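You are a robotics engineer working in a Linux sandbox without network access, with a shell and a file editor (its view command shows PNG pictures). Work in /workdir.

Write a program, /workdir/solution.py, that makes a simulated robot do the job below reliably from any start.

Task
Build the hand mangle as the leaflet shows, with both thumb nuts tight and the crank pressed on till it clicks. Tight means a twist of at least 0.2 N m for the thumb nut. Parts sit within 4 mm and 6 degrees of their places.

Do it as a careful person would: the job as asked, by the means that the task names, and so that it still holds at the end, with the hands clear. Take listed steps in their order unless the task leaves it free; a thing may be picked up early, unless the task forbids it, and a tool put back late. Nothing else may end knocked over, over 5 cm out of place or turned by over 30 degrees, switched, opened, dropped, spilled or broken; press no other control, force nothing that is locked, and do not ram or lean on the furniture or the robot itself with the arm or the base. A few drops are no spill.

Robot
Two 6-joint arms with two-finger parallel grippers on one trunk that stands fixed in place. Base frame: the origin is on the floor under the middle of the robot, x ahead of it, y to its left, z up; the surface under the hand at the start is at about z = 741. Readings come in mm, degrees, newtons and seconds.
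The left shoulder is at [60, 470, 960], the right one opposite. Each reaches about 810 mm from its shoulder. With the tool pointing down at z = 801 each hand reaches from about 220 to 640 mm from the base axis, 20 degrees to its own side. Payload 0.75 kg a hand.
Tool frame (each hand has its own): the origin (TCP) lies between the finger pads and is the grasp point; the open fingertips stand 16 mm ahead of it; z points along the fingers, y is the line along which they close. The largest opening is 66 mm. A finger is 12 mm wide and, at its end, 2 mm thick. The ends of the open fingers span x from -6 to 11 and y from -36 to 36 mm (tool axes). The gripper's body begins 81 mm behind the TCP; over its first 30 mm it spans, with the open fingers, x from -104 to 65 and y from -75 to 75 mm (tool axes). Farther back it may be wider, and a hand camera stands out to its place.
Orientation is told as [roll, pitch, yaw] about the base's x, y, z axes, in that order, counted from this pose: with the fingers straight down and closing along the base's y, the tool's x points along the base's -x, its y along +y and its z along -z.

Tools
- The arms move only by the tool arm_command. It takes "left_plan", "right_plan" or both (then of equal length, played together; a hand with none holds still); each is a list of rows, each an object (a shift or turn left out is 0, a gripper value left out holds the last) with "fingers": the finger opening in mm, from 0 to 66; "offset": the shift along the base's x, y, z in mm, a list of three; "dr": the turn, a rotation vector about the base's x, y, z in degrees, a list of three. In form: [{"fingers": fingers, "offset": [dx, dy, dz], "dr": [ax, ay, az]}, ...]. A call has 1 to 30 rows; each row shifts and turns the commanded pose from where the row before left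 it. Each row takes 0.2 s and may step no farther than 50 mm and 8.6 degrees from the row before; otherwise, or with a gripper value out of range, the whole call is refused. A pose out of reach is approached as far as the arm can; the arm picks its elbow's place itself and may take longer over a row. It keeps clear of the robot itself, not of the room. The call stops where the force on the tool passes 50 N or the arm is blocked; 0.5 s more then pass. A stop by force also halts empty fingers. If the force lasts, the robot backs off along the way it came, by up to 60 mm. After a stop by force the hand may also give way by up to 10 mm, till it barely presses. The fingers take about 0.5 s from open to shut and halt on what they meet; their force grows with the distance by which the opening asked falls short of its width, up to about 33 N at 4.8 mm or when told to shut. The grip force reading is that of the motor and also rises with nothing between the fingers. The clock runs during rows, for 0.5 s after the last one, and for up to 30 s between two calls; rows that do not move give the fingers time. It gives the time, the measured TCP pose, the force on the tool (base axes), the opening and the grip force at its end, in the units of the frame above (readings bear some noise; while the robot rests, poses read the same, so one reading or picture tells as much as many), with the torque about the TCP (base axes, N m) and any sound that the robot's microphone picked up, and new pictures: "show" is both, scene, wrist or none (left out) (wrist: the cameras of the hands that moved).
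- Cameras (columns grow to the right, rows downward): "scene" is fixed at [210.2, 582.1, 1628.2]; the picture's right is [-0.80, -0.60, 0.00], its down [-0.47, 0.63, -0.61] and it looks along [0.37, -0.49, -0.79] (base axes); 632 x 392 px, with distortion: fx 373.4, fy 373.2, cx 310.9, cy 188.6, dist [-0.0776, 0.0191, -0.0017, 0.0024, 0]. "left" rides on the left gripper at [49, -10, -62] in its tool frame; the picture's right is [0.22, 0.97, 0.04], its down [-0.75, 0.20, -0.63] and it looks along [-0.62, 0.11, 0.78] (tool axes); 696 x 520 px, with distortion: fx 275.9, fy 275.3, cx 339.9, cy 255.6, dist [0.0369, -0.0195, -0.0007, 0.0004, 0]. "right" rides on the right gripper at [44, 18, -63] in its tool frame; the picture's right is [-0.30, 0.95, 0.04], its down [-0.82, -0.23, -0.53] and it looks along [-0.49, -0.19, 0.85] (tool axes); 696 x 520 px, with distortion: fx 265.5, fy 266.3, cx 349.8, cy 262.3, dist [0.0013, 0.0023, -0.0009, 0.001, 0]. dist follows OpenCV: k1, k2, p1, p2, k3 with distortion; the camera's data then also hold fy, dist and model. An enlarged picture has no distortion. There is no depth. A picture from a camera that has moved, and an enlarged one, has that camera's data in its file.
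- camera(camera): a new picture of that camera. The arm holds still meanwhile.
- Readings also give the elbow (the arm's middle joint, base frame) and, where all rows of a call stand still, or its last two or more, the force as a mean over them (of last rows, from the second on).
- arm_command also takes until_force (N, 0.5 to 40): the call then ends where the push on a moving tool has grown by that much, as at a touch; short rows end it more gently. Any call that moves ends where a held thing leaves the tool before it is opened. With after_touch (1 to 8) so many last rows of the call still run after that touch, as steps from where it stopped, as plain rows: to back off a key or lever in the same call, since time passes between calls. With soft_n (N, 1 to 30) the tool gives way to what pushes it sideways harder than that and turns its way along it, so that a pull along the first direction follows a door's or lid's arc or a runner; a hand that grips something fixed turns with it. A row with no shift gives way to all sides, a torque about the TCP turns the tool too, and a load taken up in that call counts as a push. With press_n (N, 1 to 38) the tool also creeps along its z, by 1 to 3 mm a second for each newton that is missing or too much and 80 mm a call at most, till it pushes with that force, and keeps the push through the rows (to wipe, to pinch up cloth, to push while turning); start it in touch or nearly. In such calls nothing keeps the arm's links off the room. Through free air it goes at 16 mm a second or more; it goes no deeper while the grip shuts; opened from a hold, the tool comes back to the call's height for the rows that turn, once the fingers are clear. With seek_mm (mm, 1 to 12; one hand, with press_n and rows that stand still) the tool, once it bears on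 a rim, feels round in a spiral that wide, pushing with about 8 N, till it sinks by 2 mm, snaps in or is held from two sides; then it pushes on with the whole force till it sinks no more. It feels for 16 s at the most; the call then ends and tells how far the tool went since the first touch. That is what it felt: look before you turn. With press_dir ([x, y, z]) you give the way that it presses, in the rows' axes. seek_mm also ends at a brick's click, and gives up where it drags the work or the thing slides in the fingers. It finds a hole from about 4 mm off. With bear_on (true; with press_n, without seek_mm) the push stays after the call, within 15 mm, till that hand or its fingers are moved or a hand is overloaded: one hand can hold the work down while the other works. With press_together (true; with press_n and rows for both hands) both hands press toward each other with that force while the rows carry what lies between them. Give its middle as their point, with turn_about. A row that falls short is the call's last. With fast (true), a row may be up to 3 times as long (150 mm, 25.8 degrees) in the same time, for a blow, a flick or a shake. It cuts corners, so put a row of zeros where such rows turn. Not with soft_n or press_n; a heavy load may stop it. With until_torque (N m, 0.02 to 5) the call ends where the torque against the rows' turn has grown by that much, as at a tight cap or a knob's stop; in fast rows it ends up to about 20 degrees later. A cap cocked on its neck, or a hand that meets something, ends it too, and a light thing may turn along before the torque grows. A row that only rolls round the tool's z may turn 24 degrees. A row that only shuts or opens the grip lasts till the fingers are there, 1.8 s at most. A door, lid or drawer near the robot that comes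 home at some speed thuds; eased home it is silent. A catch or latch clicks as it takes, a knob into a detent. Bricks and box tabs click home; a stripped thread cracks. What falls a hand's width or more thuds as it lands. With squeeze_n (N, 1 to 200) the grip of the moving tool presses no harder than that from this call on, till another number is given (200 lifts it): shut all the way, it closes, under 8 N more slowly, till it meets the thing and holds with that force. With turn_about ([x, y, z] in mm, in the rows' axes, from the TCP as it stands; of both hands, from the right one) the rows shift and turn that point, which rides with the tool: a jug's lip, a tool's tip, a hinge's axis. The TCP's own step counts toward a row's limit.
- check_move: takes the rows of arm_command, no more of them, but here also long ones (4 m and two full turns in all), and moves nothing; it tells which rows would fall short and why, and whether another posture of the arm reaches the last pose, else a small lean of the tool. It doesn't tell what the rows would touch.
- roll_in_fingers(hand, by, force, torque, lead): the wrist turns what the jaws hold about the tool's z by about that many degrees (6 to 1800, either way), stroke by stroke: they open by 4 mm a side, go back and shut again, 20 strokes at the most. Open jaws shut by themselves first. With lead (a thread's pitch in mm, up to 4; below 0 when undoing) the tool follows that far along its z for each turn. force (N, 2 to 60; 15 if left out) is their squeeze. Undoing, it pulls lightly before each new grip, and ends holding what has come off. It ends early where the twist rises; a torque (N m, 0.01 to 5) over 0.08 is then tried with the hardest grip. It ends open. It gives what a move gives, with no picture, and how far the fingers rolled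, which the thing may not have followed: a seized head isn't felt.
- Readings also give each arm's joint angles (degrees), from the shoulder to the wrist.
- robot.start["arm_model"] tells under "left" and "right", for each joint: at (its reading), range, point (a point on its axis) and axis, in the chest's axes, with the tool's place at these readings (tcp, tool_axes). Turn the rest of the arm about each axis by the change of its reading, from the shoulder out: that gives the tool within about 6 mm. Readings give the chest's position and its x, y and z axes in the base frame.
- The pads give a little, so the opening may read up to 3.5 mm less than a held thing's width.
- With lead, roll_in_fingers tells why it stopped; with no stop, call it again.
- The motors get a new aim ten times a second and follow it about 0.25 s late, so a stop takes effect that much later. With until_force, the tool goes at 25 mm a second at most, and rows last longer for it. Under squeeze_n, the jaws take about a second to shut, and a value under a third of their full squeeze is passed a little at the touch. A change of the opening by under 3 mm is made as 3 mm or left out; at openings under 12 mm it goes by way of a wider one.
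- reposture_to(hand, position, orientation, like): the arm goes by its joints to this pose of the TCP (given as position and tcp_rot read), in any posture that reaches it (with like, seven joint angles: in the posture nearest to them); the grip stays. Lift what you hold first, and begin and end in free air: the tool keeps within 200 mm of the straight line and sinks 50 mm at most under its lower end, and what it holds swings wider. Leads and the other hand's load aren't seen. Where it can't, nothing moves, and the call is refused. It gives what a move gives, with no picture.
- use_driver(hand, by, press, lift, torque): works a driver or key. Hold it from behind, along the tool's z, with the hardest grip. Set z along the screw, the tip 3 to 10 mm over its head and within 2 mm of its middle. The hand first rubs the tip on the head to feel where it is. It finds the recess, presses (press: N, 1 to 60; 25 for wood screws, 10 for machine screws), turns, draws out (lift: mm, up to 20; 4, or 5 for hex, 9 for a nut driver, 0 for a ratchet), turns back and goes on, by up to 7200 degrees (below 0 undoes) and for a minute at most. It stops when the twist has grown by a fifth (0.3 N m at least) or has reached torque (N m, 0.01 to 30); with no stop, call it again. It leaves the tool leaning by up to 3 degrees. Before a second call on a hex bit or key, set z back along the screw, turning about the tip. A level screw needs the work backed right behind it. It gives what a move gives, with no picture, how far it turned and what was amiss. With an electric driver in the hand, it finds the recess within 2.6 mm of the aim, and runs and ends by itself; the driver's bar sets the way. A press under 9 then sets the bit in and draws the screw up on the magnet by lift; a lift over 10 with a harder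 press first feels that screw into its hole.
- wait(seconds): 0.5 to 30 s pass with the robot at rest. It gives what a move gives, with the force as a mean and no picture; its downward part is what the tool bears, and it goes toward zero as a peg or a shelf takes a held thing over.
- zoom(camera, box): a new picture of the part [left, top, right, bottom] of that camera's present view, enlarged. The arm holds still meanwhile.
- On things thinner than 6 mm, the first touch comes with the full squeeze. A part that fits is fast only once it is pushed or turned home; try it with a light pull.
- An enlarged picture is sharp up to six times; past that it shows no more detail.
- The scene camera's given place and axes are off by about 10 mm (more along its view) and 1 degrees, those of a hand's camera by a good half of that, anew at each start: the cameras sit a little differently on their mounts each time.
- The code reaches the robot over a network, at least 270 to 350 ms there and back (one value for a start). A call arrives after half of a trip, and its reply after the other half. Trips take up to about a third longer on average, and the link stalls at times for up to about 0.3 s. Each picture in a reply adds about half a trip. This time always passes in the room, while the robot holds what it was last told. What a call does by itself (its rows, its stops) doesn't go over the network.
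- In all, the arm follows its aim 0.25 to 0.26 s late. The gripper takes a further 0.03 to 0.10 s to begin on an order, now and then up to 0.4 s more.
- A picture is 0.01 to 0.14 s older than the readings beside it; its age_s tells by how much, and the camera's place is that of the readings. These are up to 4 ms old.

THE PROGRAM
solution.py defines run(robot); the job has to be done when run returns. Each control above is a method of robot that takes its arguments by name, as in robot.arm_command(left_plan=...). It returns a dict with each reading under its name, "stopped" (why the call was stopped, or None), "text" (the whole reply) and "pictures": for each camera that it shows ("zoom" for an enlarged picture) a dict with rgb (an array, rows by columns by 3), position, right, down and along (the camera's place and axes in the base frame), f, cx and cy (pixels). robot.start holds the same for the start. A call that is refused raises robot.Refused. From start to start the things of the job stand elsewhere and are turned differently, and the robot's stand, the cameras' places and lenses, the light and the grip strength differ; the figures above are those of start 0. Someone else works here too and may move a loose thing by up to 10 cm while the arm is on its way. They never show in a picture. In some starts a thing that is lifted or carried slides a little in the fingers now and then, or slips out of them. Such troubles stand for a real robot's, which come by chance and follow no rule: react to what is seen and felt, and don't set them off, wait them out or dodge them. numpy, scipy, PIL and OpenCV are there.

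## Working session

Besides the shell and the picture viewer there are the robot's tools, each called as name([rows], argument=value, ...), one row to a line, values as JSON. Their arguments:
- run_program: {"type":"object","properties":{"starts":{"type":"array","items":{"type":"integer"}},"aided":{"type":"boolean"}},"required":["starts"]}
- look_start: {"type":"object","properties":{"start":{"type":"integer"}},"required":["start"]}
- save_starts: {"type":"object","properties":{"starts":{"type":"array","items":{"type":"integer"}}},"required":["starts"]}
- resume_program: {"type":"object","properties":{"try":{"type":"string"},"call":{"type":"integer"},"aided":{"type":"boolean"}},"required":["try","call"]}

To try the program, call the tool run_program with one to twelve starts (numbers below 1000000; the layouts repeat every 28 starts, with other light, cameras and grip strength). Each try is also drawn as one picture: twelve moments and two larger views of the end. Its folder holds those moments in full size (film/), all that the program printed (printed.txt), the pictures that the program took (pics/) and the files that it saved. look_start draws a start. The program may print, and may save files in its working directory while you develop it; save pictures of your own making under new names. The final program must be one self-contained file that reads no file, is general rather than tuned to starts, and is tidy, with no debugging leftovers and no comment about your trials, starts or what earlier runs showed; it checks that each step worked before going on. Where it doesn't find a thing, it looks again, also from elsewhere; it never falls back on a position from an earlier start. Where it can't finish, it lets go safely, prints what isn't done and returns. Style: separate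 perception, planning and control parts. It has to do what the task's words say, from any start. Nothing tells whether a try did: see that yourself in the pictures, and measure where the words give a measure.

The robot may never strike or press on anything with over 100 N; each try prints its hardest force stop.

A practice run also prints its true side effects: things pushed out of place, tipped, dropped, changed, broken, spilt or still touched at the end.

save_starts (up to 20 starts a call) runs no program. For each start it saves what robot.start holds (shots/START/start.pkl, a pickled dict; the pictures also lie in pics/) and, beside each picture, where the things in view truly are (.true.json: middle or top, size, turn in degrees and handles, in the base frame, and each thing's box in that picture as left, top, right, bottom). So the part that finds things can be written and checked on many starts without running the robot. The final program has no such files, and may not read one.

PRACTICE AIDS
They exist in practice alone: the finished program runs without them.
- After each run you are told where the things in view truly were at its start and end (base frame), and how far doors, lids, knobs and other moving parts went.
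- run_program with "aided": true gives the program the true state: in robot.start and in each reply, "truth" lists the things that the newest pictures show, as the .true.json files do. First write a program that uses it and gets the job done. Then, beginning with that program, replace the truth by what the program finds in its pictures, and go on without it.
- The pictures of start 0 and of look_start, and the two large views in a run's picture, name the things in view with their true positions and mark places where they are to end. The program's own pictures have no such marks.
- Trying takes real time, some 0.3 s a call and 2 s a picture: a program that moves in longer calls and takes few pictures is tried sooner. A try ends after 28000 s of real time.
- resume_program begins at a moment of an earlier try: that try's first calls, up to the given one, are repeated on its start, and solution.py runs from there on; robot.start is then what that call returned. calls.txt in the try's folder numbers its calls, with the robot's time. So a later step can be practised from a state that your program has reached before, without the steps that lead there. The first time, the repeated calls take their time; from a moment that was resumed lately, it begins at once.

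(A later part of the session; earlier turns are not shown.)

```bash
cd /workdir; cat src/e2_hand.py src/e3_scene.py
```

```text
# =============================================================================
# Perception: the scene as the robot knows it
# =============================================================================

def tool_reading(reply, name):
    return pose(reply[name + '_position'], Rotation.from_euler('xyz', reply[name + '_tcp_rot'], degrees=True).as_matrix() @ DOWNWARD)


def camera_reading(data):
    return pose(data['position'], Rotation.from_matrix(np.transpose([data['right'], data['down'], data['along']])).as_matrix())


class Hand:
    """Where a hand and its camera truly are, given the readings of its arm."""

    OFFSETS = np.array([1.0, 0.5, 0.5, 2.7, 2.0, 2.3]) * DEG
    WOBBLE = errors(0.8, 0.15)

    def __init__(self, name, start, estimate):
        self.name, self.estimate = name, estimate
        self.linkage = Linkage(np.add(start['arm_model'][name]['point'][1], start['chest position']))
        reading = tool_reading(start, name)
        self.mount = inverse(reading) @ camera_reading(start['pictures'][name])
        stand = estimate.add(Frame(None, shift(*self.linkage.shoulder)), errors(3, (0.45, 0.45, 0)))
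        self.joints = estimate.add(Joints(stand, self.linkage, self.linkage.joints(reading)), self.OFFSETS)
        self.tool = estimate.add(Frame(self.joints, np.eye(4)), self.WOBBLE)
        self.camera = estimate.add(Frame(self.tool, self.mount), errors((4, 4, 7), 0.45))
        self.gripper = Gripper(self.mount)
        self.opening = start[name + '_gripper_width']
        self.held = self.grip = self.pinch = None
        self.paint = np.zeros(3)

    def follow(self, reading):
        """Takes in a new reading of the posture."""
        keep = np.exp(-norm(reading - self.joints.reading) / (40 * DEG))
        self.estimate.fade(self.tool, keep, self.WOBBLE)
        self.tool.local = blend(np.eye(4), self.tool.local, keep)
        self.joints.reading = reading

    def posture(self, tool):
        """The reading at which the tool truly has this pose."""
        return self.linkage.joints(inverse(self.joints.footing) @ tool @ inverse(self.tool.local)) - self.joints.offsets

    def tool_at(self, reading):
        return self.joints.footing @ self.linkage.tool(reading + self.joints.offsets) @ self.tool.local

    @property
    def skew(self):
        """The angle between the pads and the faces that they hold."""
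        return angle_between((self.held.local @ self.grip)[:3, 1], Y)

    @property
    def emptied(self):
        return bool(self.held) and self.opening < 0.4 * self.pinch.width

    def bulk(self):
        """Balls that cover the hand and what it holds, in the tool's frame."""
        skin = apply(self.held.local, self.held.kind.shape.skin) if self.held else np.zeros((0, 3))
        return np.r_[self.gripper.balls(self.opening), np.pad(skin, ((0, 0), (0, 1)))]

    @property
    def solids(self):
        return [solid.placed(self.tool.pose) for solid in self.gripper.solids(self.opening)]

    def screens(self):
        """The fingers in the camera's frame."""
        return [finger.placed(inverse(self.camera.local)) for finger in self.gripper.fingers(self.opening, 1.0)]

    def align_camera(self, pictures):
        """Finds how the camera sits from the fingers, which alone stay sharp in the mean of several pictures."""
        mean = dict(pictures[0], rgb=np.mean([data['rgb'] for data in pictures], 0, np.float32).astype(np.uint8))
        tool = self.tool.pose
        fit = fit_pose([Picture(mean, self.camera.pose)], self.gripper.outline(self.opening), tool, tool[:3, 3],
                       self.estimate.freedom(self.tool, self.camera, tool[:3, 3]))
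        if fit.match < 0.6:
            raise Trouble(f"the {self.name} camera doesn't show its fingers")
        self.estimate.absorb(self.tool, self.camera, fit, errors(0.15, 0.25))
        self.gripper = Gripper(self.camera.local)


class Shot(Picture):
    """A picture from a hand's camera."""

    def __init__(self, hand, data):
        self.hand = hand
        self.reading = hand.linkage.joints(camera_reading(data) @ inverse(hand.mount))
        super().__init__(data, None, hand.screens())
        self.fits = {}
        self.renew()

    def renew(self):
        self.camera = self.hand.tool_at(self.reading) @ self.hand.camera.local

    def sight(self, shape, T):
        """How well it would show a placed shape."""
        points = apply(T, corners(shape.vertices.min(0), shape.vertices.max(0)))
        return self.shows(points).mean() * self.focal[0] / norm(self.eye - points.mean(0))


class Thing(Frame):
    """A thing in the scene; it is fast once screwed or clicked on, and comes clear when it is raised by its lift."""

    def __init__(self, kind, parent, T):
        super().__init__(parent, inverse(parent.pose) @ T)
        self.kind = kind
        self.seat = self.holder = None
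        self.fast = False
        self.lift = 30 if kind is POST else 15

    @property
    def loose(self):
        return self.kind not in FLAT and self.seat is None

    @property
    def middle(self):
        return apply(self.pose, self.kind.shape.middle)

    @property
    def tilt(self):
        """Its angle against the way in which it usually lies."""
        return min(angle_between((self.pose @ S)[:3, :3] @ self.kind.downs[0], -Z) for S in self.kind.symmetries)

    @property
    def misfit(self):
        """How far it sits from its seat's place, as a share of what is allowed; a nut may still stand high."""
        place = self.kind.alike(self.seat.place, self.local)
        twist = twist_between(place, self.local, place[:3, 3])
        axle = place[:3, :3] @ self.kind.axle
        twist[2] -= (self.kind is NUT) * np.clip(twist[2], 0, 8)
        return max(norm(twist[:3]) / 4, norm(twist[3:] - twist[3:] @ axle * axle) / max(6 * DEG, 3 / self.kind.shape.radius))

    @property
    def solids(self):
        return self.kind.shape.placed(self.pose)

    @property
    def skin(self):
        return apply(self.pose, self.kind.shape.skin)

    def correct(self, error):
        axle = self.kind.axle
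        super().correct(np.r_[error[:3], error[3:] - error[3:] @ axle * axle])

    def leeway(self):
        """Columns of twists by which it may move all at once: in the fingers, in its seat or on the table."""
        middle, sway = self.middle, min(8.0, 500 / self.kind.shape.radius)
        if self.holder:
            tool = self.holder.tool.pose
            basis = freedom(middle, (4, 2, 4), (sway / 2, 9, sway / 2), apply(tool, (PAD_MIDDLE, 0, 10)), tool)
        elif self.seat:
            basis = freedom(middle, 2.5, np.array([0.4, 0.4, 0.8]) * sway)
        else:
            basis = freedom(middle, (8, 8, 1.5 * self.loose), np.array([0.3 * self.loose, 0.3 * self.loose, 1]) * sway)
        axle = self.pose[:3, :3] @ self.kind.axle
        basis[3:] -= np.outer(axle, axle @ basis[3:])
        return basis
class Scene:
    """The hands, the table and the things on it."""

    SEEN = 0.5
    FLOOR = errors(0.3, 0.1)
    LOW, HIGH = np.array([190, -720]), np.array([840, 640])

    def __init__(self, start):
        self.estimate = Estimate()
        self.hands = {name: Hand(name, start, self.estimate) for name in ('left', 'right')}
        self.top = self.estimate.add(Frame(None, shift(z=741)), errors((0, 0, 10), (0.1, 0.1, 0)))
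        self.things = []

    @property
    def level(self):
        return self.top.pose[2, 3]

    def the(self, kind):
        return next(thing for thing in self.things if thing.kind is kind)

    def other(self, hand):
        return next(other for other in self.hands.values() if other is not hand)

    def part_in(self, seat):
        return next((thing for thing in self.things if thing.seat is seat), None)

    def lying(self):
        return [thing for thing in self.things if thing.loose and not thing.holder]

    def add(self, kind, T, doubt):
        self.things.append(self.estimate.add(Thing(kind, self.top, T), doubt))
        return self.things[-1]

    def solids(self, *without):
        return [solid for thing in self.things if thing not in without for solid in thing.solids]

    def bodies(self, *without):
        """The solids that stand out from the table and the boards."""
        return [solid for thing in self.things if thing not in without for solid in thing.solids[thing.kind in FLOORS:]]

    def unsettle(self, thing, share):
        """Allows for a thing having moved by a share of its leeway."""
        self.estimate.loosen({thing: share}, thing.middle, thing.leeway())

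    def sway(self):
        """Allows for the base having been nudged, and for the posts having swayed with the parts on them."""
        base = self.the(BASE)
        self.unsettle(base, 0.05)
        stack = {thing: apply(thing.local, thing.kind.shape.vertices) for thing in self.things if thing.seat}
        for side in (-1, 1):
            shares = {thing: (0.5 + side * points[:, 0].mean() / (2 * POST_X)) * points[:, 2].max() / POST_TOP for thing, points in stack.items()}
            self.estimate.loosen(shares, base.middle, freedom(base.middle, (1.5, 1.5, 0)))
        for thing in stack:
            self.unsettle(thing, 0.1)

    def ground(self, thing):
        """Takes in that a loose thing rests on the table or on a board, where it lies nearly so."""
        kind, middle = thing.kind, thing.middle
        shadow = apply(thing.pose, kind.shape.vertices) * (1, 1, 0) + (self.level + 1) * Z
        on_board = np.any([self.the(board).solids[0].distance(shadow) < 0 for board in BOARDS], 0).mean()
        rise = self.level + BOARD * on_board + apply(kind.rest(kind.downs[0]), kind.shape.middle)[2] - middle[2]
        if on_board in (0, 1) and thing.tilt < 10 * DEG and abs(rise) < 9 and kind not in (WASHER, CRANK):
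            self.estimate.absorb(thing, self.top, Fit(shift(z=rise) @ thing.pose, middle, np.diag(errors(2 * Z))), errors())

    def grasp(self, hand, thing, grip, pinch):
        """From now on the thing moves with the hand, whose fingers have centred it."""
        self.estimate.hand_over(thing, hand.tool)
        hand.held, hand.grip, hand.pinch, thing.holder, thing.seat = thing, grip, pinch, hand, None
        thing.local = shift(y=-apply(thing.local @ grip, (PAD_MIDDLE, 0, FINGERTIP - pinch.depth))[1]) @ thing.local
        self.unsettle(thing, 0.3 + hand.skew / (12 * DEG))

    def release(self, hand, T, seat=None):
        """From now on the held thing rests near this pose, on the table or in a seat."""
        thing = hand.held
        self.estimate.hand_over(thing, self.the(BASE) if seat else self.top)
        hand.held, thing.holder, thing.seat = None, None, seat
        thing.local, thing.lift = inverse(thing.parent.pose) @ T, max(15, seat.way[2] if seat else 0)
        self.unsettle(thing, 0.4)

    def drop(self, hand):
        """Forgets the thing that has fallen out of a hand."""
        self.things.remove(hand.held)
        hand.held = None

    def refit(self, shot, thing, least=20, jumpy=False):
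        """Corrects the estimate by what a picture shows of a thing: True if seen, False if missed, None if out of view.

        A jumpy thing is also looked for within its leeway.
        """
        shape, pivot, camera = thing.kind.shape, thing.middle, shot.hand.camera
        shot.hand.follow(shot.reading)
        shot.renew()
        giver = thing.holder.solids if thing.holder is self.other(shot.hand) else []
        screens = self._in_the_way(self.bodies(thing) + giver, [shot], pivot, shape.radius)
        basis = 1.3 * self.estimate.freedom(thing, camera, pivot)
        fit = fit_pose([shot], shape, thing.pose, pivot, basis, screens)
        if fit.count < least:
            return None
        if jumpy and fit.match < 0.8:
            wide = np.c_[basis, thing.leeway()]
            other = fit_pose([shot], shape, thing.pose, pivot, np.linalg.cholesky(wide @ wide.T), screens, 4)
            if other.count > 0.7 * fit.count and other.match > max(fit.match, self.SEEN) + 0.08:
                self.unsettle(thing, 1)
                fit = other
        if fit.match > self.SEEN:
            shot.fits[thing] = fit.placed(inverse(shot.camera))
            self.estimate.absorb(thing, camera, fit, self.FLOOR)
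            shot.renew()
        return bool(fit.match > self.SEEN)

    def observe(self, shot, *wanted):
        """Takes in a picture from the work; returns those of the wanted things that it should show but doesn't."""
        hand, base = shot.hand, self.the(BASE)
        if hand.held:
            self.unsettle(hand.held, 0.1)
        near = [thing for thing in self.things if thing.kind not in FLAT and norm(thing.skin - hand.tool.pose[:3, 3], axis=1).min() < 110]
        missed = []
        for thing in dict.fromkeys([base, *wanted, *near]):
            if self.refit(shot, thing, 60 if thing is base else 20, thing in wanted) is False:
                missed.append(thing)
            elif thing in wanted and thing in self.lying():
                self.ground(thing)
        return [thing for thing in missed if thing in wanted]

    def find_in_hand(self, shot):
        """Looks for a held part that may have swung round between the pads; returns whether it is seen."""
        thing, fits = shot.hand.held, []
        if not self.observe(shot, thing):
            return True
        was = thing.local
        for angle in range(-80, 81, 20):
            thing.local = turn(Y, angle * DEG, np.array([PAD_MIDDLE, 0, 10])) @ was
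            fits.append(fit_pose([shot], thing.kind.shape, thing.pose, thing.middle, 1.5 * thing.leeway()))
        best = max(fits, key=lambda fit: fit.match * fit.count / (fit.count + 20))
        thing.local = inverse(thing.parent.pose) @ best.pose if best.match > 0.6 else was
        self.unsettle(thing, 0.5)
        return bool(self.refit(shot, thing))

    def recheck(self, shots):
        """Looks for the base and the loose things anew; one that shows nowhere is kept where it was, for a closer look."""
        def stays(thing):
            self.unsettle(thing, 0.2)
            views = sorted(shots, key=lambda shot: -shot.sight(thing.kind.shape, thing.pose))[:4]
            verdicts = [self.refit(shot, thing) for shot in views]
            return verdicts.count(True) >= verdicts.count(False)

        base = self.the(BASE)
        if not stays(base):
            field = EdgeField(shots, self.LOW, self.HIGH, self.level, 4)
            base.local = inverse(self.top.pose) @ field.scan(BASE.shape, np.eye(4), 2 * np.pi)[0][1]
            self.unsettle(base, 1)
            if not stays(base):
                raise Lost("the base isn't to be seen")
        gone = [thing for thing in self.lying() if not stays(thing)]
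        self.things = [thing for thing in self.things if thing not in gone]
        missing = self.take_stock(shots, STOCK)
        for thing in gone:
            if thing.kind in missing:
                missing.remove(thing.kind)
                self.things.append(thing)

    def explore(self, shots):
        """Finds everything for the first time."""
        self.things = []
        self.calibrate(shots)
        if set(self.take_stock(shots, STOCK)) & set(BOARDS):
            self.things = []
            raise Lost("a board isn't to be seen")
        self.settle(shots)
        self.find_table(shots)

    def settle(self, shots):
        """Works the estimate out anew from the fits in pictures of a scene that stood still."""
        for _ in range(2):
            self.estimate.restart()
            for shot in shots:
                shot.hand.follow(shot.reading)
                for thing, fit in shot.fits.items():
                    shot.renew()
                    self.estimate.absorb(thing, shot.hand.camera, fit.placed(shot.camera), self.FLOOR)
            for thing in self.lying():
                self.ground(thing)
        for shot in shots:
            shot.renew()

    def calibrate(self, shots):
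        """Finds the base, and from its many views how far the arms' readings are off."""
        shape = BASE.shape
        ahead = upright(*(self.LOW + self.HIGH) / 2, self.level, np.pi / 2)
        for first in sorted(shots, key=lambda shot: -shot.sight(shape, ahead)):
            T = EdgeField([first], self.LOW, self.HIGH, self.level, 5).scan(shape, np.eye(4), 2 * np.pi)[0][1]
            fit = fit_pose([first], shape, T, T[:3, 3], freedom(T[:3, 3], 12, 3))
            if fit.match > 0.62:
                break
        else:
            raise Trouble("the base isn't to be seen")
        base = self.add(BASE, upright(*fit.pose[:2, 3], self.level, yaw_of(fit.pose)), errors((40, 40, 0), (0, 0, 8)))
        for shot in sorted(shots, key=lambda shot: (shot is not first, -shot.sight(shape, base.pose))):
            self.refit(shot, base, 60)
        self.settle(shots)
        for hand in self.hands.values():
            own = [shot for shot in shots if shot.hand is hand and shot.fits]
            if len(own) < 4:
                raise Trouble(f'the {hand.name} camera shows the base too seldom')
            hand.paint = self._tint(own, apply(base.pose, shape.core))

    @staticmethod
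    def _tint(shots, points, screens=()):
        tints = []
        for shot in shots:
            seen = shot.shows(points, screens)
            if seen.mean() > 0.4:
                tints.append(np.log(np.median(shot.sample(shot.rgb, shot.pixels(points[seen])), 0) + 8) - shot.hand.paint)
        return np.median(tints, 0) if tints else np.full(3, np.nan)

    def _off_colour(self, shots, kind, T, screens):
        """What to take off a fit's match for a colour that isn't the kind's."""
        red, green, blue = self._tint(shots, apply(T, kind.shape.core), screens)
        if kind.colour is None or np.isnan(green):
            return 0.0
        return 0.02 * max(0.0, norm((np.r_[green, red - green, blue - green] - kind.colour) / (0.3, 0.12, 0.16)) ** 2 - 4)

    @staticmethod
    def _in_the_way(solids, shots, centre, radius):
        """The solids that may hide something of a ball from these pictures."""
        centres = np.reshape([solid.ball[0] for solid in solids], (-1, 3))
        radii = np.array([solid.ball[1] for solid in solids])
        near = np.zeros(len(solids), bool)
        for shot in shots:
            line = centre - shot.eye
            share = np.clip((centres - shot.eye) @ line / (line @ line), 0, 1)
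            near |= norm(shot.eye + share[:, None] * line - centres, axis=1) < radii + radius
        return list(itertools.compress(solids, near))

    def _try_out(self, shots, kind, T, others, least):
        """The fit of a kind of thing near a pose, turned round as it fits best, and its merit."""
        shape, pivot = kind.shape, apply(T, kind.shape.middle)
        shots = sorted(shots, key=lambda shot: -shot.sight(shape, T))[:5]
        screens = self._in_the_way(others, shots, pivot, shape.radius)
        off_colour = self._off_colour(shots, kind, T, screens)
        if off_colour > 0.85 - least or any(solid.distance(apply(T, shape.core)).min() < -2 for solid in screens):
            return None, 0.0
        basis = freedom(pivot, (4, 4, 0), (0, 0, 2)) if kind in FLAT else freedom(pivot, (2, 2, 1.2), min(6, 200 / shape.radius))
        fits = [fit_pose(shots, shape, T, pivot, basis, screens, 1)]
        if fits[0].match - off_colour < least - 0.12:
            return None, 0.0
        fits += [fit_pose(shots, shape, fits[0].pose @ likeness, pivot, basis / 2, screens, 0) for likeness in kind.likenesses]
        merits = np.array([fit.match - off_colour - 0.2 * ((fit.pose @ inverse(T))[2, 2] < 0) for fit in fits])
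        for number, fit in enumerate(fits if kind.mark else ()):
            mark = refine_pose(shots, kind.mark, fit.pose, fit.pose, pivot, basis / 9, screens + shape.placed(fit.pose), (3,))
            merits[number] += (mark.match - 0.3) * mark.count / (mark.count + 10)
        best = fits[merits.argmax()]
        return (best, merits.max()) if best.match - off_colour > least else (None, 0.0)

    def search(self, field, kind, hard, instead=None, near=None):
        """The best fit of a kind of thing where no known thing is, or None; instead names a thing that has gone.

        A hard search tries more places and all the ways in which it can lie, and is content with less.
        """
        boards = [thing for thing in self.things if thing.kind in BOARDS]
        shape, others = kind.shape, self.bodies(instead, *(boards if kind in (POST, WASHER) else ()))
        if kind in BOARDS:
            others = [board.solids[0] for board in boards]
        heights = (0,) if kind in FLAT else (0, BOARD, PEG) if kind is WASHER else (0, BOARD)
        least = 0.15 if kind in FIXTURES else 0.47 if hard or shape.radius > 60 else 0.62
        best, most = None, 0.0
        for number, down in enumerate(kind.downs[:None if hard else 1]):
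            tries = 16 if hard and not number else 4
            for score, T in field.scan(shape, kind.rest(down), kind.span(down), heights, tries, others, near):
                score -= 0.1 * bool(number)
                if score + 0.8 + 0.4 * bool(kind.mark) > most:
                    fit, merit = self._try_out(field.pictures, kind, T, others, least)
                    if fit and score + merit > most:
                        best, most = fit, score + merit
        return best

    def take_stock(self, shots, kinds):
        """Adds what the pictures show of these kinds beyond the known things; returns those that are still missing."""
        missing = list((Counter(kinds) - Counter(thing.kind for thing in self.things)).elements())
        for hard in (False, False, True):
            if not missing:
                break
            fine = EdgeField(shots, self.LOW, self.HIGH, self.level, known=self.bodies())
            coarse = fine.regridded((100, -800), (1000, 800), 4)
            for kind in list(missing):
                fit = self.search(coarse if kind.shape.radius > 120 else fine, kind, hard)
                if fit:
                    missing.remove(kind)
                    fixed = kind in FIXTURES
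                    doubt = errors((8, 8, 0), (0, 0, 2)) if fixed else errors(2, min(4, 100 / kind.shape.radius))
                    thing = self.add(kind, fit.pose, doubt)
                    for shot in sorted(shots, key=lambda shot: -shot.sight(kind.shape, fit.pose))[:0 if fixed else 5]:
                        self.refit(shot, thing)
        return missing

    def find_table(self, shots):
        field = EdgeField(shots, (100, -850), (1000, 850), self.level, 5, self.solids())
        near = np.mean([self.the(kind).middle for kind in BOARDS], 0) + 130 * X
        T = field.scan(TABLE.shape, shift(y=-350), 2 * np.pi, near=(near, 110))[0][1]
        self.add(TABLE, T, errors())
```

```bash
cd /workdir; cat src/g1_servo.py src/g2_arm.py src/h2_fasten.py; cat dev/harness.py
```

```text
# =============================================================================
# Control: moving the arms
# =============================================================================

class Servo:
    """Learns how far the soft joints trail their command, and commands them so that they end where they should.

    A joint trails by its sag under the arm's and the load's weight, by its play against the way it last moved, and by
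    a rest that holds till it turns back. A Kalman filter tracks these, and the error of the command as it is counted here.
    """

    GIVE = np.array([1.3, 0.44, 0.35, 3.0, 1.2, 3.0]) * DEG
    SCATTER = np.array([0.07, 0.16, 0.16, 0.08, 0.1, 0.08]) * DEG
    REST = np.arange(18, 24)

    def __init__(self, linkage, q):
        self.linkage = linkage
        sag, play = [0, 0.16, 0.16, 0.75, 0.45, 2.0], [0.11, 0.58, 0.42, 0.17, 0.2, 0.16]
        self.state = np.r_[np.zeros(6), sag, play, np.zeros(7)] * DEG
        self.covariance = np.diag((0.25 * self.state) ** 2)
        self.heading = np.zeros(6)
        self.command, self.mass = None, 0.0
        self.restart(q)

    def _terms(self, q):
        """The matrix that turns the state into each joint's lag."""
        own, load = self.linkage.weights(q)
        friction = np.r_[1, 0.5 + 0.115 * abs(own[1] + self.state[-1] * load[1]), 1, 1, 1, 1]
        return np.c_[np.zeros((6, 6)), np.diag(own), -np.diag(friction * self.heading), np.eye(6), self.GIVE * load]

    def _forget(self, index, doubts):
        self.covariance[index, :] = self.covariance[:, index] = 0
        self.covariance[index, index] = np.square(doubts)

    def _fade(self, keep):
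        self.state[self.REST] *= keep
        self.covariance[self.REST] *= keep[:, None]
        self.covariance[:, self.REST] *= keep
        self.covariance[self.REST, self.REST] += (1 - keep ** 2) * self.SCATTER ** 2

    def restart(self, q):
        """Works the commanded pose out anew from a posture, after a call that has changed it by itself."""
        self.command = self.linkage.tool(q - self._terms(q) @ self.state)
        self._forget(np.arange(6), errors(5, 0.8))

    def carry(self, mass):
        self.state[-1] = self.mass = mass
        self._forget([-1], 0.3 * mass)

    @property
    def aim(self):
        """The posture in which the arm would rest in free air."""
        q = self.linkage.joints(self.command)
        return q + self._terms(q + self._terms(q) @ self.state) @ self.state

    def rows(self, postures):
        """The rows of an arm command that lead from the aim through these postures."""
        rows, before = [], self.aim
        for q in postures:
            turned = ((q - before) * self.heading <= 0) & (np.abs(q - before) > 0.06 * DEG)
            self.heading = np.where(turned, np.sign(q - before), self.heading)
            q = np.where((q - before) * self.heading > 0, q, before)
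            self._fade(~turned * np.exp(-norm(q - before) / (25 * DEG)))
            command = self.linkage.tool(q - self._terms(q) @ self.state)
            step = twist_between(self.command, command, self.command[:3, 3])
            pieces = int(max(norm(step[:3]) / 49.5, norm(step[3:]) / (8.5 * DEG))) + 1
            rows += pieces * [{'offset': (step[:3] / pieces).tolist(), 'dr': (step[3:] / pieces / DEG).tolist()}]
            self.covariance[:3, :3] += np.eye(3) * (0.012 + 0.002 * norm(step[:3]))
            self.covariance[3:6, 3:6] += np.eye(3) * (0.03 * DEG) ** 2
            self.command, before = command, q
        return rows

    def learn(self, q):
        """Takes in the posture at which a move through free air has ended; an unlikely one counts for less."""
        to_joints = np.linalg.solve(self.linkage.jacobian(q, self.command[:3, 3]),
                                    block_diag(np.eye(3), self.command[:3, :3]))
        terms = np.c_[to_joints, self._terms(q)[:, 6:]]
        noise = to_joints * errors(0.33, 0.12)
        spread = terms @ self.covariance @ terms.T + noise @ noise.T
        surprise = wrap(q - self.aim)
        spread *= max(1, surprise @ np.linalg.solve(spread, surprise) / 20) ** 2
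        gain = np.linalg.solve(spread, terms @ self.covariance).T
        self.state += gain @ surprise
        self.covariance -= gain @ spread @ gain.T
        self.command = shift(*self.state[:3]) @ self.command @ pose(rotation=rotation_matrix(self.state[3:6]))
        self.state[:6] = 0
class Arm:
    """Moves one hand, and keeps the scene told of it."""

    ROWS = 30

    def __init__(self, robot, scene, hand, pair):
        self.robot, self.scene, self.hand, self.pair = robot, scene, hand, pair
        self.reading = hand.joints.reading
        self.servo = Servo(hand.linkage, self.reading)
        self.home = leaning(280, np.sign(hand.linkage.shoulder[1]) * 500, 1100, 0, 0)
        self.reply = self.shot = None
        self.clicked = self.shut = False

    def take_in(self, reply, anew):
        hand = self.hand
        self.reply, self.reading = reply, hand.linkage.joints(tool_reading(reply, hand.name))
        hand.opening = reply[hand.name + '_gripper_width']
        hand.follow(self.reading)
        self.clicked |= any(sound in str(reply.get('heard')) for sound in ('snap', 'click'))
        if anew:
            self.servo.restart(self.reading)

    def command(self, plans, **until):
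        """Plays plans; returns True if they were ended early, which is a trouble unless a condition for it is given."""
        reply = self.robot.arm_command(**plans, **until)
        for arm in self.pair:
            arm.take_in(reply, reply['stopped'] or 'press_n' in until)
        if reply['stopped'] and (not until or 'limit' in reply['stopped']):
            raise Lost(reply['stopped'])
        if self.hand.emptied:
            raise Lost(f'the {self.hand.held.kind.name} has slipped out of the fingers')
        return bool(reply['stopped'])

    def send(self, rows, **until):
        return any(self.command({self.hand.name + '_plan': rows[first:first + self.ROWS]}, **until) for first in range(0, len(rows), self.ROWS))

    @property
    def aim(self):
        """The pose in which the tool would rest in free air."""
        return self.hand.tool_at(self.servo.aim)

    def line(self, tools, pace):
        """Postures that lead straight from pose to pose, by about pace mm each."""
        path = [self.aim]
        for tool in tools:
            start = path[-1]
            twist = twist_between(start, tool, start[:3, 3])
            count = int(max(norm(twist[:3]), 150 * norm(twist[3:])) / pace) + 1
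            path += [blend(start, tool, (step + 1) / count) for step in range(count)]
        postures = self.hand.posture(np.array(path))
        slack = Linkage.slack(postures)
        if slack.min() < min(slack[0] - 0.1, -0.1):
            raise Trouble(f'a pose is out of reach of the {self.hand.name} arm')
        return postures[1:]

    def follow(self, postures):
        """Goes through these postures; with a load too heavy for the shoulder to lift, the hand tilts a little instead."""
        linkage, q, postures = self.hand.linkage, self.servo.aim, np.array(postures)
        if linkage.burden(q, self.servo.mass) > 0.95:
            axes, _, tool = linkage.chain(q)
            tilt = np.linalg.solve(linkage.jacobian(q, tool[:3, 3]), np.r_[0, 0, 0, axes[1]])
            lowest = np.maximum.accumulate(np.maximum(postures[:, 1], q[1]))
            postures += np.outer(lowest - postures[:, 1], tilt / tilt[1])
        self.send(self.servo.rows(postures))

    def push(self, *tools, pace=7):
        """Aims at these poses in turn, though the hand may be in touch with something."""
        self.follow(self.line(tools, pace))

    def glide(self, *tools, pace=15):
        """Goes straight through free air."""
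        self.push(*tools, pace=pace)
        self.servo.learn(self.reading)

    def run_up(self, tool, onward):
        """Comes to a pose with each joint already moving as it will onward, so that its play is taken up."""
        *postures, last = self.line([shift(*-4 * onward) @ tool], 8)
        end = self.hand.posture(tool)
        back = last - 0.35 * DEG * np.sign(end - last)
        self.follow([*postures, back, *np.linspace(back, end, 4)])
        self.servo.learn(self.reading)

    def travel(self, tool, short_by=0):
        """Goes to a pose by a free route, or till it is within some distance of it."""
        route = plan_route(self.scene, self.hand, self.servo.aim, self.hand.posture(tool))
        far = np.flatnonzero(norm((self.hand.tool_at(route) - tool)[:, :3, 3], axis=1) >= short_by)
        if len(far):
            self.send(self.servo.rows(route[:far[-1] + 1]))
            self.servo.learn(self.reading)

    def park(self):
        if norm((self.hand.tool.pose - self.home)[:3, 3]) > 30:
            self.travel(self.home)

    def relax(self):
        """Stops pressing on whatever the hand touches."""
        self.send(self.servo.rows([self.reading]))

    def seek(self, direction, force):
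        """Feels for a hole with the held part, and pushes it in."""
        self.send([{}, {}], press_n=force, seek_mm=4, press_dir=direction.tolist())

    def fingers(self, opening):
        self.shut = not opening
        if abs(opening - self.hand.opening) > 2:
            self.send([{'fingers': opening}])

    def snap(self):
        name = self.hand.name
        self.shot = Shot(self.hand, self.robot.camera(camera=name)['pictures'][name])
        self.reading = self.shot.reading
        self.hand.follow(self.reading)
        return self.shot

    def look(self, *wanted):
        """Takes a picture into the scene, and makes sure that these things are where they should be."""
        for thing in self.scene.observe(self.snap(), *wanted):
            raise Lost(f"the {self.hand.name} camera doesn't show the {thing.kind.name} in its place")
# =============================================================================
# Control: fastening
# =============================================================================

TIGHT = 0.3


def bears_twist(arm):
    """Turns the held nut on by small steps, and tells whether it then stands against the wanted twist."""
    for _ in range(4):
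        arm.send([{'dr': [0, 0, -3]}], until_torque=2 * TIGHT)
        if arm.hand.opening > 20 and arm.reply[arm.hand.name + '_torque'][2] >= TIGHT:
            return True
    return False


def screw_down(arm, nut, stroke):
    """Turns a nut stroke by stroke till it is tight."""
    scene, hand = arm.scene, arm.hand
    arm.fingers(WIDEST)
    scene.sway()
    arm.travel(shift(*nut.middle) @ stroke[0], short_by=50)
    arm.look(nut)
    arm.travel(shift(*nut.middle) @ stroke[0])
    for _ in range(500 // len(stroke)):
        scene.sway()
        scene.estimate.loosen({nut: 1}, nut.middle, freedom(nut.middle, (0, 0, 2)))
        arm.look(nut)
        arm.push(shift(*nut.middle) @ stroke[0])
        arm.fingers(0)
        if abs(hand.opening - NUT.pinches[0].width) < 3:
            rows = arm.servo.rows(hand.posture(shift(*nut.middle - 1.5 * Z) @ stroke[1:]))
            nut.fast = arm.send(rows, until_torque=TIGHT) and bears_twist(arm)
        arm.fingers(45)
        if nut.fast:
            return
        back = hand.posture(shift(*nut.middle) @ stroke)
        arm.follow(back[norm(back - arm.reading, axis=1).argmin()::-1])
        arm.servo.learn(arm.reading)
    raise Trouble("a thumb nut doesn't get tight")


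def swing(arm, crank, carry, angle):
    """Turns the fitted crank about its axle by this angle."""
    start = swing_of(crank)
    if not reach_for(arm, crank, carry):
        return
    grip(arm, crank, carry)
    hold = inverse(crank.pose) @ arm.hand.tool.pose
    arm.push(*(crank.pose @ turn(X, step) @ hold for step in np.linspace(0, angle + wrap(start - swing_of(crank)), 12)))
    arm.relax()
    before, after = (apply(T, (PAD_MIDDLE, 0, FINGERTIP - carry.pinch.depth))[1:] for T in (hold, inverse(crank.pose) @ arm.hand.tool.pose))
    crank.local = crank.local @ turn(X, np.arctan2(*before) - np.arctan2(*after))
    arm.scene.unsettle(crank, 0.5)
    let_go(arm, carry.stop.opening(carry.pinch))
    arm.look(crank)
# executed after src in the same namespace
import pickle,time,os,sys,traceback,resource
np.set_printoptions(precision=1,suppress=True,linewidth=200)
KINDS={k.name:k for k in STOCK+[BASE,TABLE]}
CLASSES={n:c for n,c in list(globals().items()) if isinstance(c,type) and n in 'Job Arm Servo Scene Hand Thing Frame Joints Estimate Linkage Gripper Solid Shape Seat Pinch Shot Picture Fit Carry Stop Track'.split()}
class _P(pickle.Pickler):
    def persistent_id(s,o):
        if isinstance(o,Kind): return ('k',o.name)
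        if isinstance(o,type) and CLASSES.get(o.__name__) is o: return ('c',o.__name__)
        if isinstance(o,(Spy,type({}.values()))): return ('r',0)
        if isinstance(o,np.ndarray) and o.dtype==np.uint8 and o.ndim==3: return ('j',cv2.imencode('.jpg',o,[cv2.IMWRITE_JPEG_QUALITY,96,cv2.IMWRITE_JPEG_SAMPLING_FACTOR,cv2.IMWRITE_JPEG_SAMPLING_FACTOR_444])[1].tobytes())
class _U(pickle.Unpickler):
    def persistent_load(s,p):
        return KINDS[p[1]] if p[0]=='k' else CLASSES[p[1]] if p[0]=='c' else Spy.one if p[0]=='r' else cv2.imdecode(np.frombuffer(p[1],np.uint8),1)
def save(o,f):
    with open(f,'wb') as h: _P(h).dump(o)
def load(f):
    o=_U(open(f,'rb')).load();S=o.scene if isinstance(o,Job) else o[0]
    for h in S.hands.values():
        if h.joints.parent is None:
            h.joints.parent=S.estimate.add(Frame(None,shift(*h.linkage.shoulder)),errors(3,(.45,.45,0)))
            for t in S.lying(): S.estimate.loosen({t:1},t.middle,freedom(t.middle,(0,0,5)));S.ground(t)
    return o
def log(*a):
    if Spy.one: print(*a,file=Spy.one.file,flush=True)
    else: print(*a)
D6=np.r_[1,1,1,[1/DEG]*3]
def tw4(t): return '%.1f,%.1f,%.1f'%tuple(t[:3])+(' r%.1f'%(norm(t[3:])/DEG) if norm(t[3:])>.7*DEG else '')
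class Spy:
    one=None;troubles=0;most=5
    def __init__(s,robot,n=0):
        s.robot,s.n,s.start,s.Refused,s.truth,s.t=robot,n,robot.start,robot.Refused,[],0;s.file=open('log.txt','w');Spy.one=s
    def __getattr__(s,name):
        def call(**k):
            s.n+=1;r=getattr(s.robot,name)(**k);s.t=r.get('time_s',s.t)
            with open('calls.pkl','ab') as f: pickle.dump((s.n,name,k,{a:b if a!='pictures' else {c:{x:y for x,y in d.items() if x!='rgb'} for c,d in b.items()} for a,b in r.items()}),f)
            if r.get('pictures'): s.truth=r.get('truth') or []
            if 'time_s' in r:
                for h in ('left','right'):
                    if h+'_plan' in k or k.get('hand')==h:
                        rows=k.get(h+'_plan',[]);o={a:b for a,b in k.items() if '_plan' not in a}
                        snd={a:b for a,b in r.items() if not a.startswith(('left','right','chest')) and a not in('text','time_s','truth','pictures','stops so far') and b and not a.startswith('stopped ')}
                        log('  #%d %s%d'%(s.n,h[0].upper(),len(rows)),'z%.0f'%r[h+'_position'][2],'F%.0f'%r[h+'_ft_force'][2],'w%.1f'%r[h+'_gripper_width'] if any('fingers' in x for x in rows) else '',o or '',snd or '',r['text'][:300] if name!='arm_command' else '')
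            return r
        return call
def short(t): return t.kind.name.split()[0 if 'bear' in t.kind.name or 'roll' in t.kind.name else -1]
def truth_err(S,t):
    L=[x for x in (Spy.one.truth if Spy.one else []) if x['name'].endswith(t.kind.name) and 'centre' in x]
    if not L: return ''
    x=min(L,key=lambda x:norm(t.middle-x['centre']));e=t.middle-x['centre']
    return 'e(%.0f,%.0f,%.0f)'%tuple(e) if norm(e)<40 else 'e?'
def patch(cls,name):
    def deco(f):
        old=getattr(cls,name) if isinstance(cls,type) else globals()[name]
        new=lambda *a,**k:f(old,*a,**k)
        setattr(cls,name,new) if isinstance(cls,type) else globals().__setitem__(name,new)
    return deco
_fits=[];_notes=[]
@patch(None,'fit_pose')
def _(old,*a,**k):
    f=old(*a,**k);_fits.append(f);del _fits[:-3];return f
@patch(Scene,'refit')
def _(old,S,shot,t,*a,**k):
    del _fits[:];before=inverse(shot.hand.tool_at(shot.reading))@t.pose;v=old(S,shot,t,*a,**k)
    if v is not None:
        tw=twist_between(before,inverse(shot.hand.tool_at(shot.reading))@t.pose,apply(before,t.kind.shape.middle))
        _notes.append((t,'%s%s %s/%d'%(short(t),'*' if t.holder else '','>'.join(dict.fromkeys('%d'%(100*f.match) for f in _fits)),_fits[0].count)+(' d%.1f,%.1f'%(norm(tw[:3]),norm(tw[3:])/DEG) if norm(tw*D6)>.8 else '')));del _notes[:-30]
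    return v
@patch(Scene,'observe')
def _(old,S,shot,*wanted):
    n=Spy.one.n if Spy.one else 0
    if n: save((S,shot,wanted),'look_%04d.pkl'%n)
    del _notes[:];t=time.process_time();r=old(S,shot,*wanted)
    log('  #%d'%n,' | '.join(s+(' '+truth_err(S,th) if th in wanted[:1] else '') for th,s in _notes));return r
@patch(Arm,'push')
def _(old,arm,*tools,**k):
    old(arm,*tools,**k);log('      off',tw4(twist_between(tools[-1],arm.hand.tool.pose,tools[-1][:3,3])))
@patch(Arm,'run_up')
def _(old,arm,T,o):
    old(arm,T,o);log('      offR',tw4(twist_between(T,arm.hand.tool.pose,T[:3,3])))
@patch(Servo,'learn')
def _(old,sv,q):
    with open('calls.pkl','ab') as f: pickle.dump((Spy.one.n,'learn',dict(mass=sv.state[-1]),{}),f)
    old(sv,q)
@patch(Servo,'carry')
def _(old,sv,m):
    with open('calls.pkl','ab') as f: pickle.dump((Spy.one.n,'carry',dict(mass=m),{}),f)
    old(sv,m)
@patch(Track,'miss')
def _(old,tr):
    m=old(tr);log('      miss %.1f h %.1f'%(m,tr.height()-tr.length),tw4(twist_between(tr.part(tr.height()),tr.thing.pose,tr.thing.pose[:3,3])));return m
for _n in ('pick','put'):
    @patch(None,_n)
    def _(old,arm,t,c,_n=_n):
        log(_n.upper(),short(t),arm.hand.name,'pinch',c.pinch.point,'skew',np.array(c.source.skew)/DEG,'lean %d/%d'%(lean_of((t.pose@c.grip)[:3,2])/DEG,lean_of((c.goal@c.grip)[:3,2])/DEG),'from',t.pose[:3,3],'to',c.goal[:3,3],'seat' if c.stop.seat else 'table','t%d'%Spy.one.t)
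        r=old(arm,t,c)
        if t.seat: log('   seated',twist_between(t.kind.alike(t.seat.place,t.local),t.local,t.local[:3,3])*D6)
        return r
def checkpoint(job,label):
    save(job,'ck_%04d.pkl'%Spy.one.n);log('CK',Spy.one.n,label)
@patch(Job,'carry')
def _(old,job,t,*a,**k):
    checkpoint(job,short(t));return old(job,t,*a,**k)
_print=print
def print(*a,**k):
    if a and a[0]=='Trouble:':
        e=sys.exc_info()[1];w='>'.join(f.name for f in traceback.extract_tb(e.__traceback__) if f.name[0] not in '<_' and f.name not in('attempt','send','command','follow','carry','fill'))
        log('TROUBLE',Spy.one.n,repr(e),w);_print('T',Spy.one.n,str(e)[:90],w);Spy.one.troubles+=1
        if Spy.one.troubles>=Spy.most: raise SystemError('enough')
    else: _print(*a,**k)
for _n in('survey','tighten','hang','make_room'):
    @patch(Job,_n)
    def _(old,job,*a,_n=_n):
        checkpoint(job,_n);return old(job,*a)
for _n in('explore','recheck'):
    @patch(Scene,_n)
    def _(old,S,shots,*a,_n=_n):
        if Spy.one: save((S,shots),'survey_%04d.pkl'%Spy.one.n)
        was=list(S.things);old(S,shots,*a)
        log('SURVEY gone',[(short(t),t.middle) for t in was if t not in S.things],'new',[(short(t),t.middle,int(t.tilt/DEG)) for t in S.things if was and t not in was],'missing',[k.name for k in Counter(STOCK)-Counter(t.kind for t in S.things)])
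@patch(None,'hand_over')
def _(old,a,b,t,g,k):
    log('HANDOVER',short(t),a.hand.name,g.pinch.point,k.pinch.point);old(a,b,t,g,k)
@patch(None,'swing')
def _(old,arm,cr,c,a):
    log('SWING',arm.hand.name,c.pinch.point,'%.0f by %.0f'%(swing_of(cr)/DEG,a/DEG));old(arm,cr,c,a)
@patch(None,'slide_base')
def _(old,arms,S,g):
    b=S.the(BASE);f=lambda T:np.r_[T[:2,3],yaw_of(T)/DEG];log('SLIDE',f(b.pose),f(g));old(arms,S,g);log('SLID',f(b.pose))
def harness(robot,script,ck=None):
    spy=Spy(robot,int(ck[-8:-4]) if ck else 0);job=load(ck) if ck else Job(spy)
    for a,b in zip(sum(job.steps,[]),sum(leaflet_steps(),[])): a.__dict__.update(b.__dict__)
    for a in job.arms.values(): a.pair=job.arms.values()
    try: script(job)
    except Exception: e=sys.exc_info()[1];print(repr(e),[(f.name,f.lineno) for f in traceback.extract_tb(e.__traceback__) if f.name[0] not in '<_'],traceback.extract_tb(e.__traceback__)[-1].line)
    _print(list(job.undone())[:3]);checkpoint(job,'end');print('calls',spy.n,'time',spy.t,'cpu %d'%time.process_time(),'MB',resource.getrusage(0).ru_maxrss//1024)
@patch(Track,'arrived')
def _(old,tr):
    r=old(tr);A=inverse(tr.anchor.pose);T=A@tr.thing.pose
    log('      arrived',r,'h %.1f'%tr.height(),twist_between(A@tr.part(0),T,apply(T,tr.thing.kind.shape.middle))*D6);return r
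```

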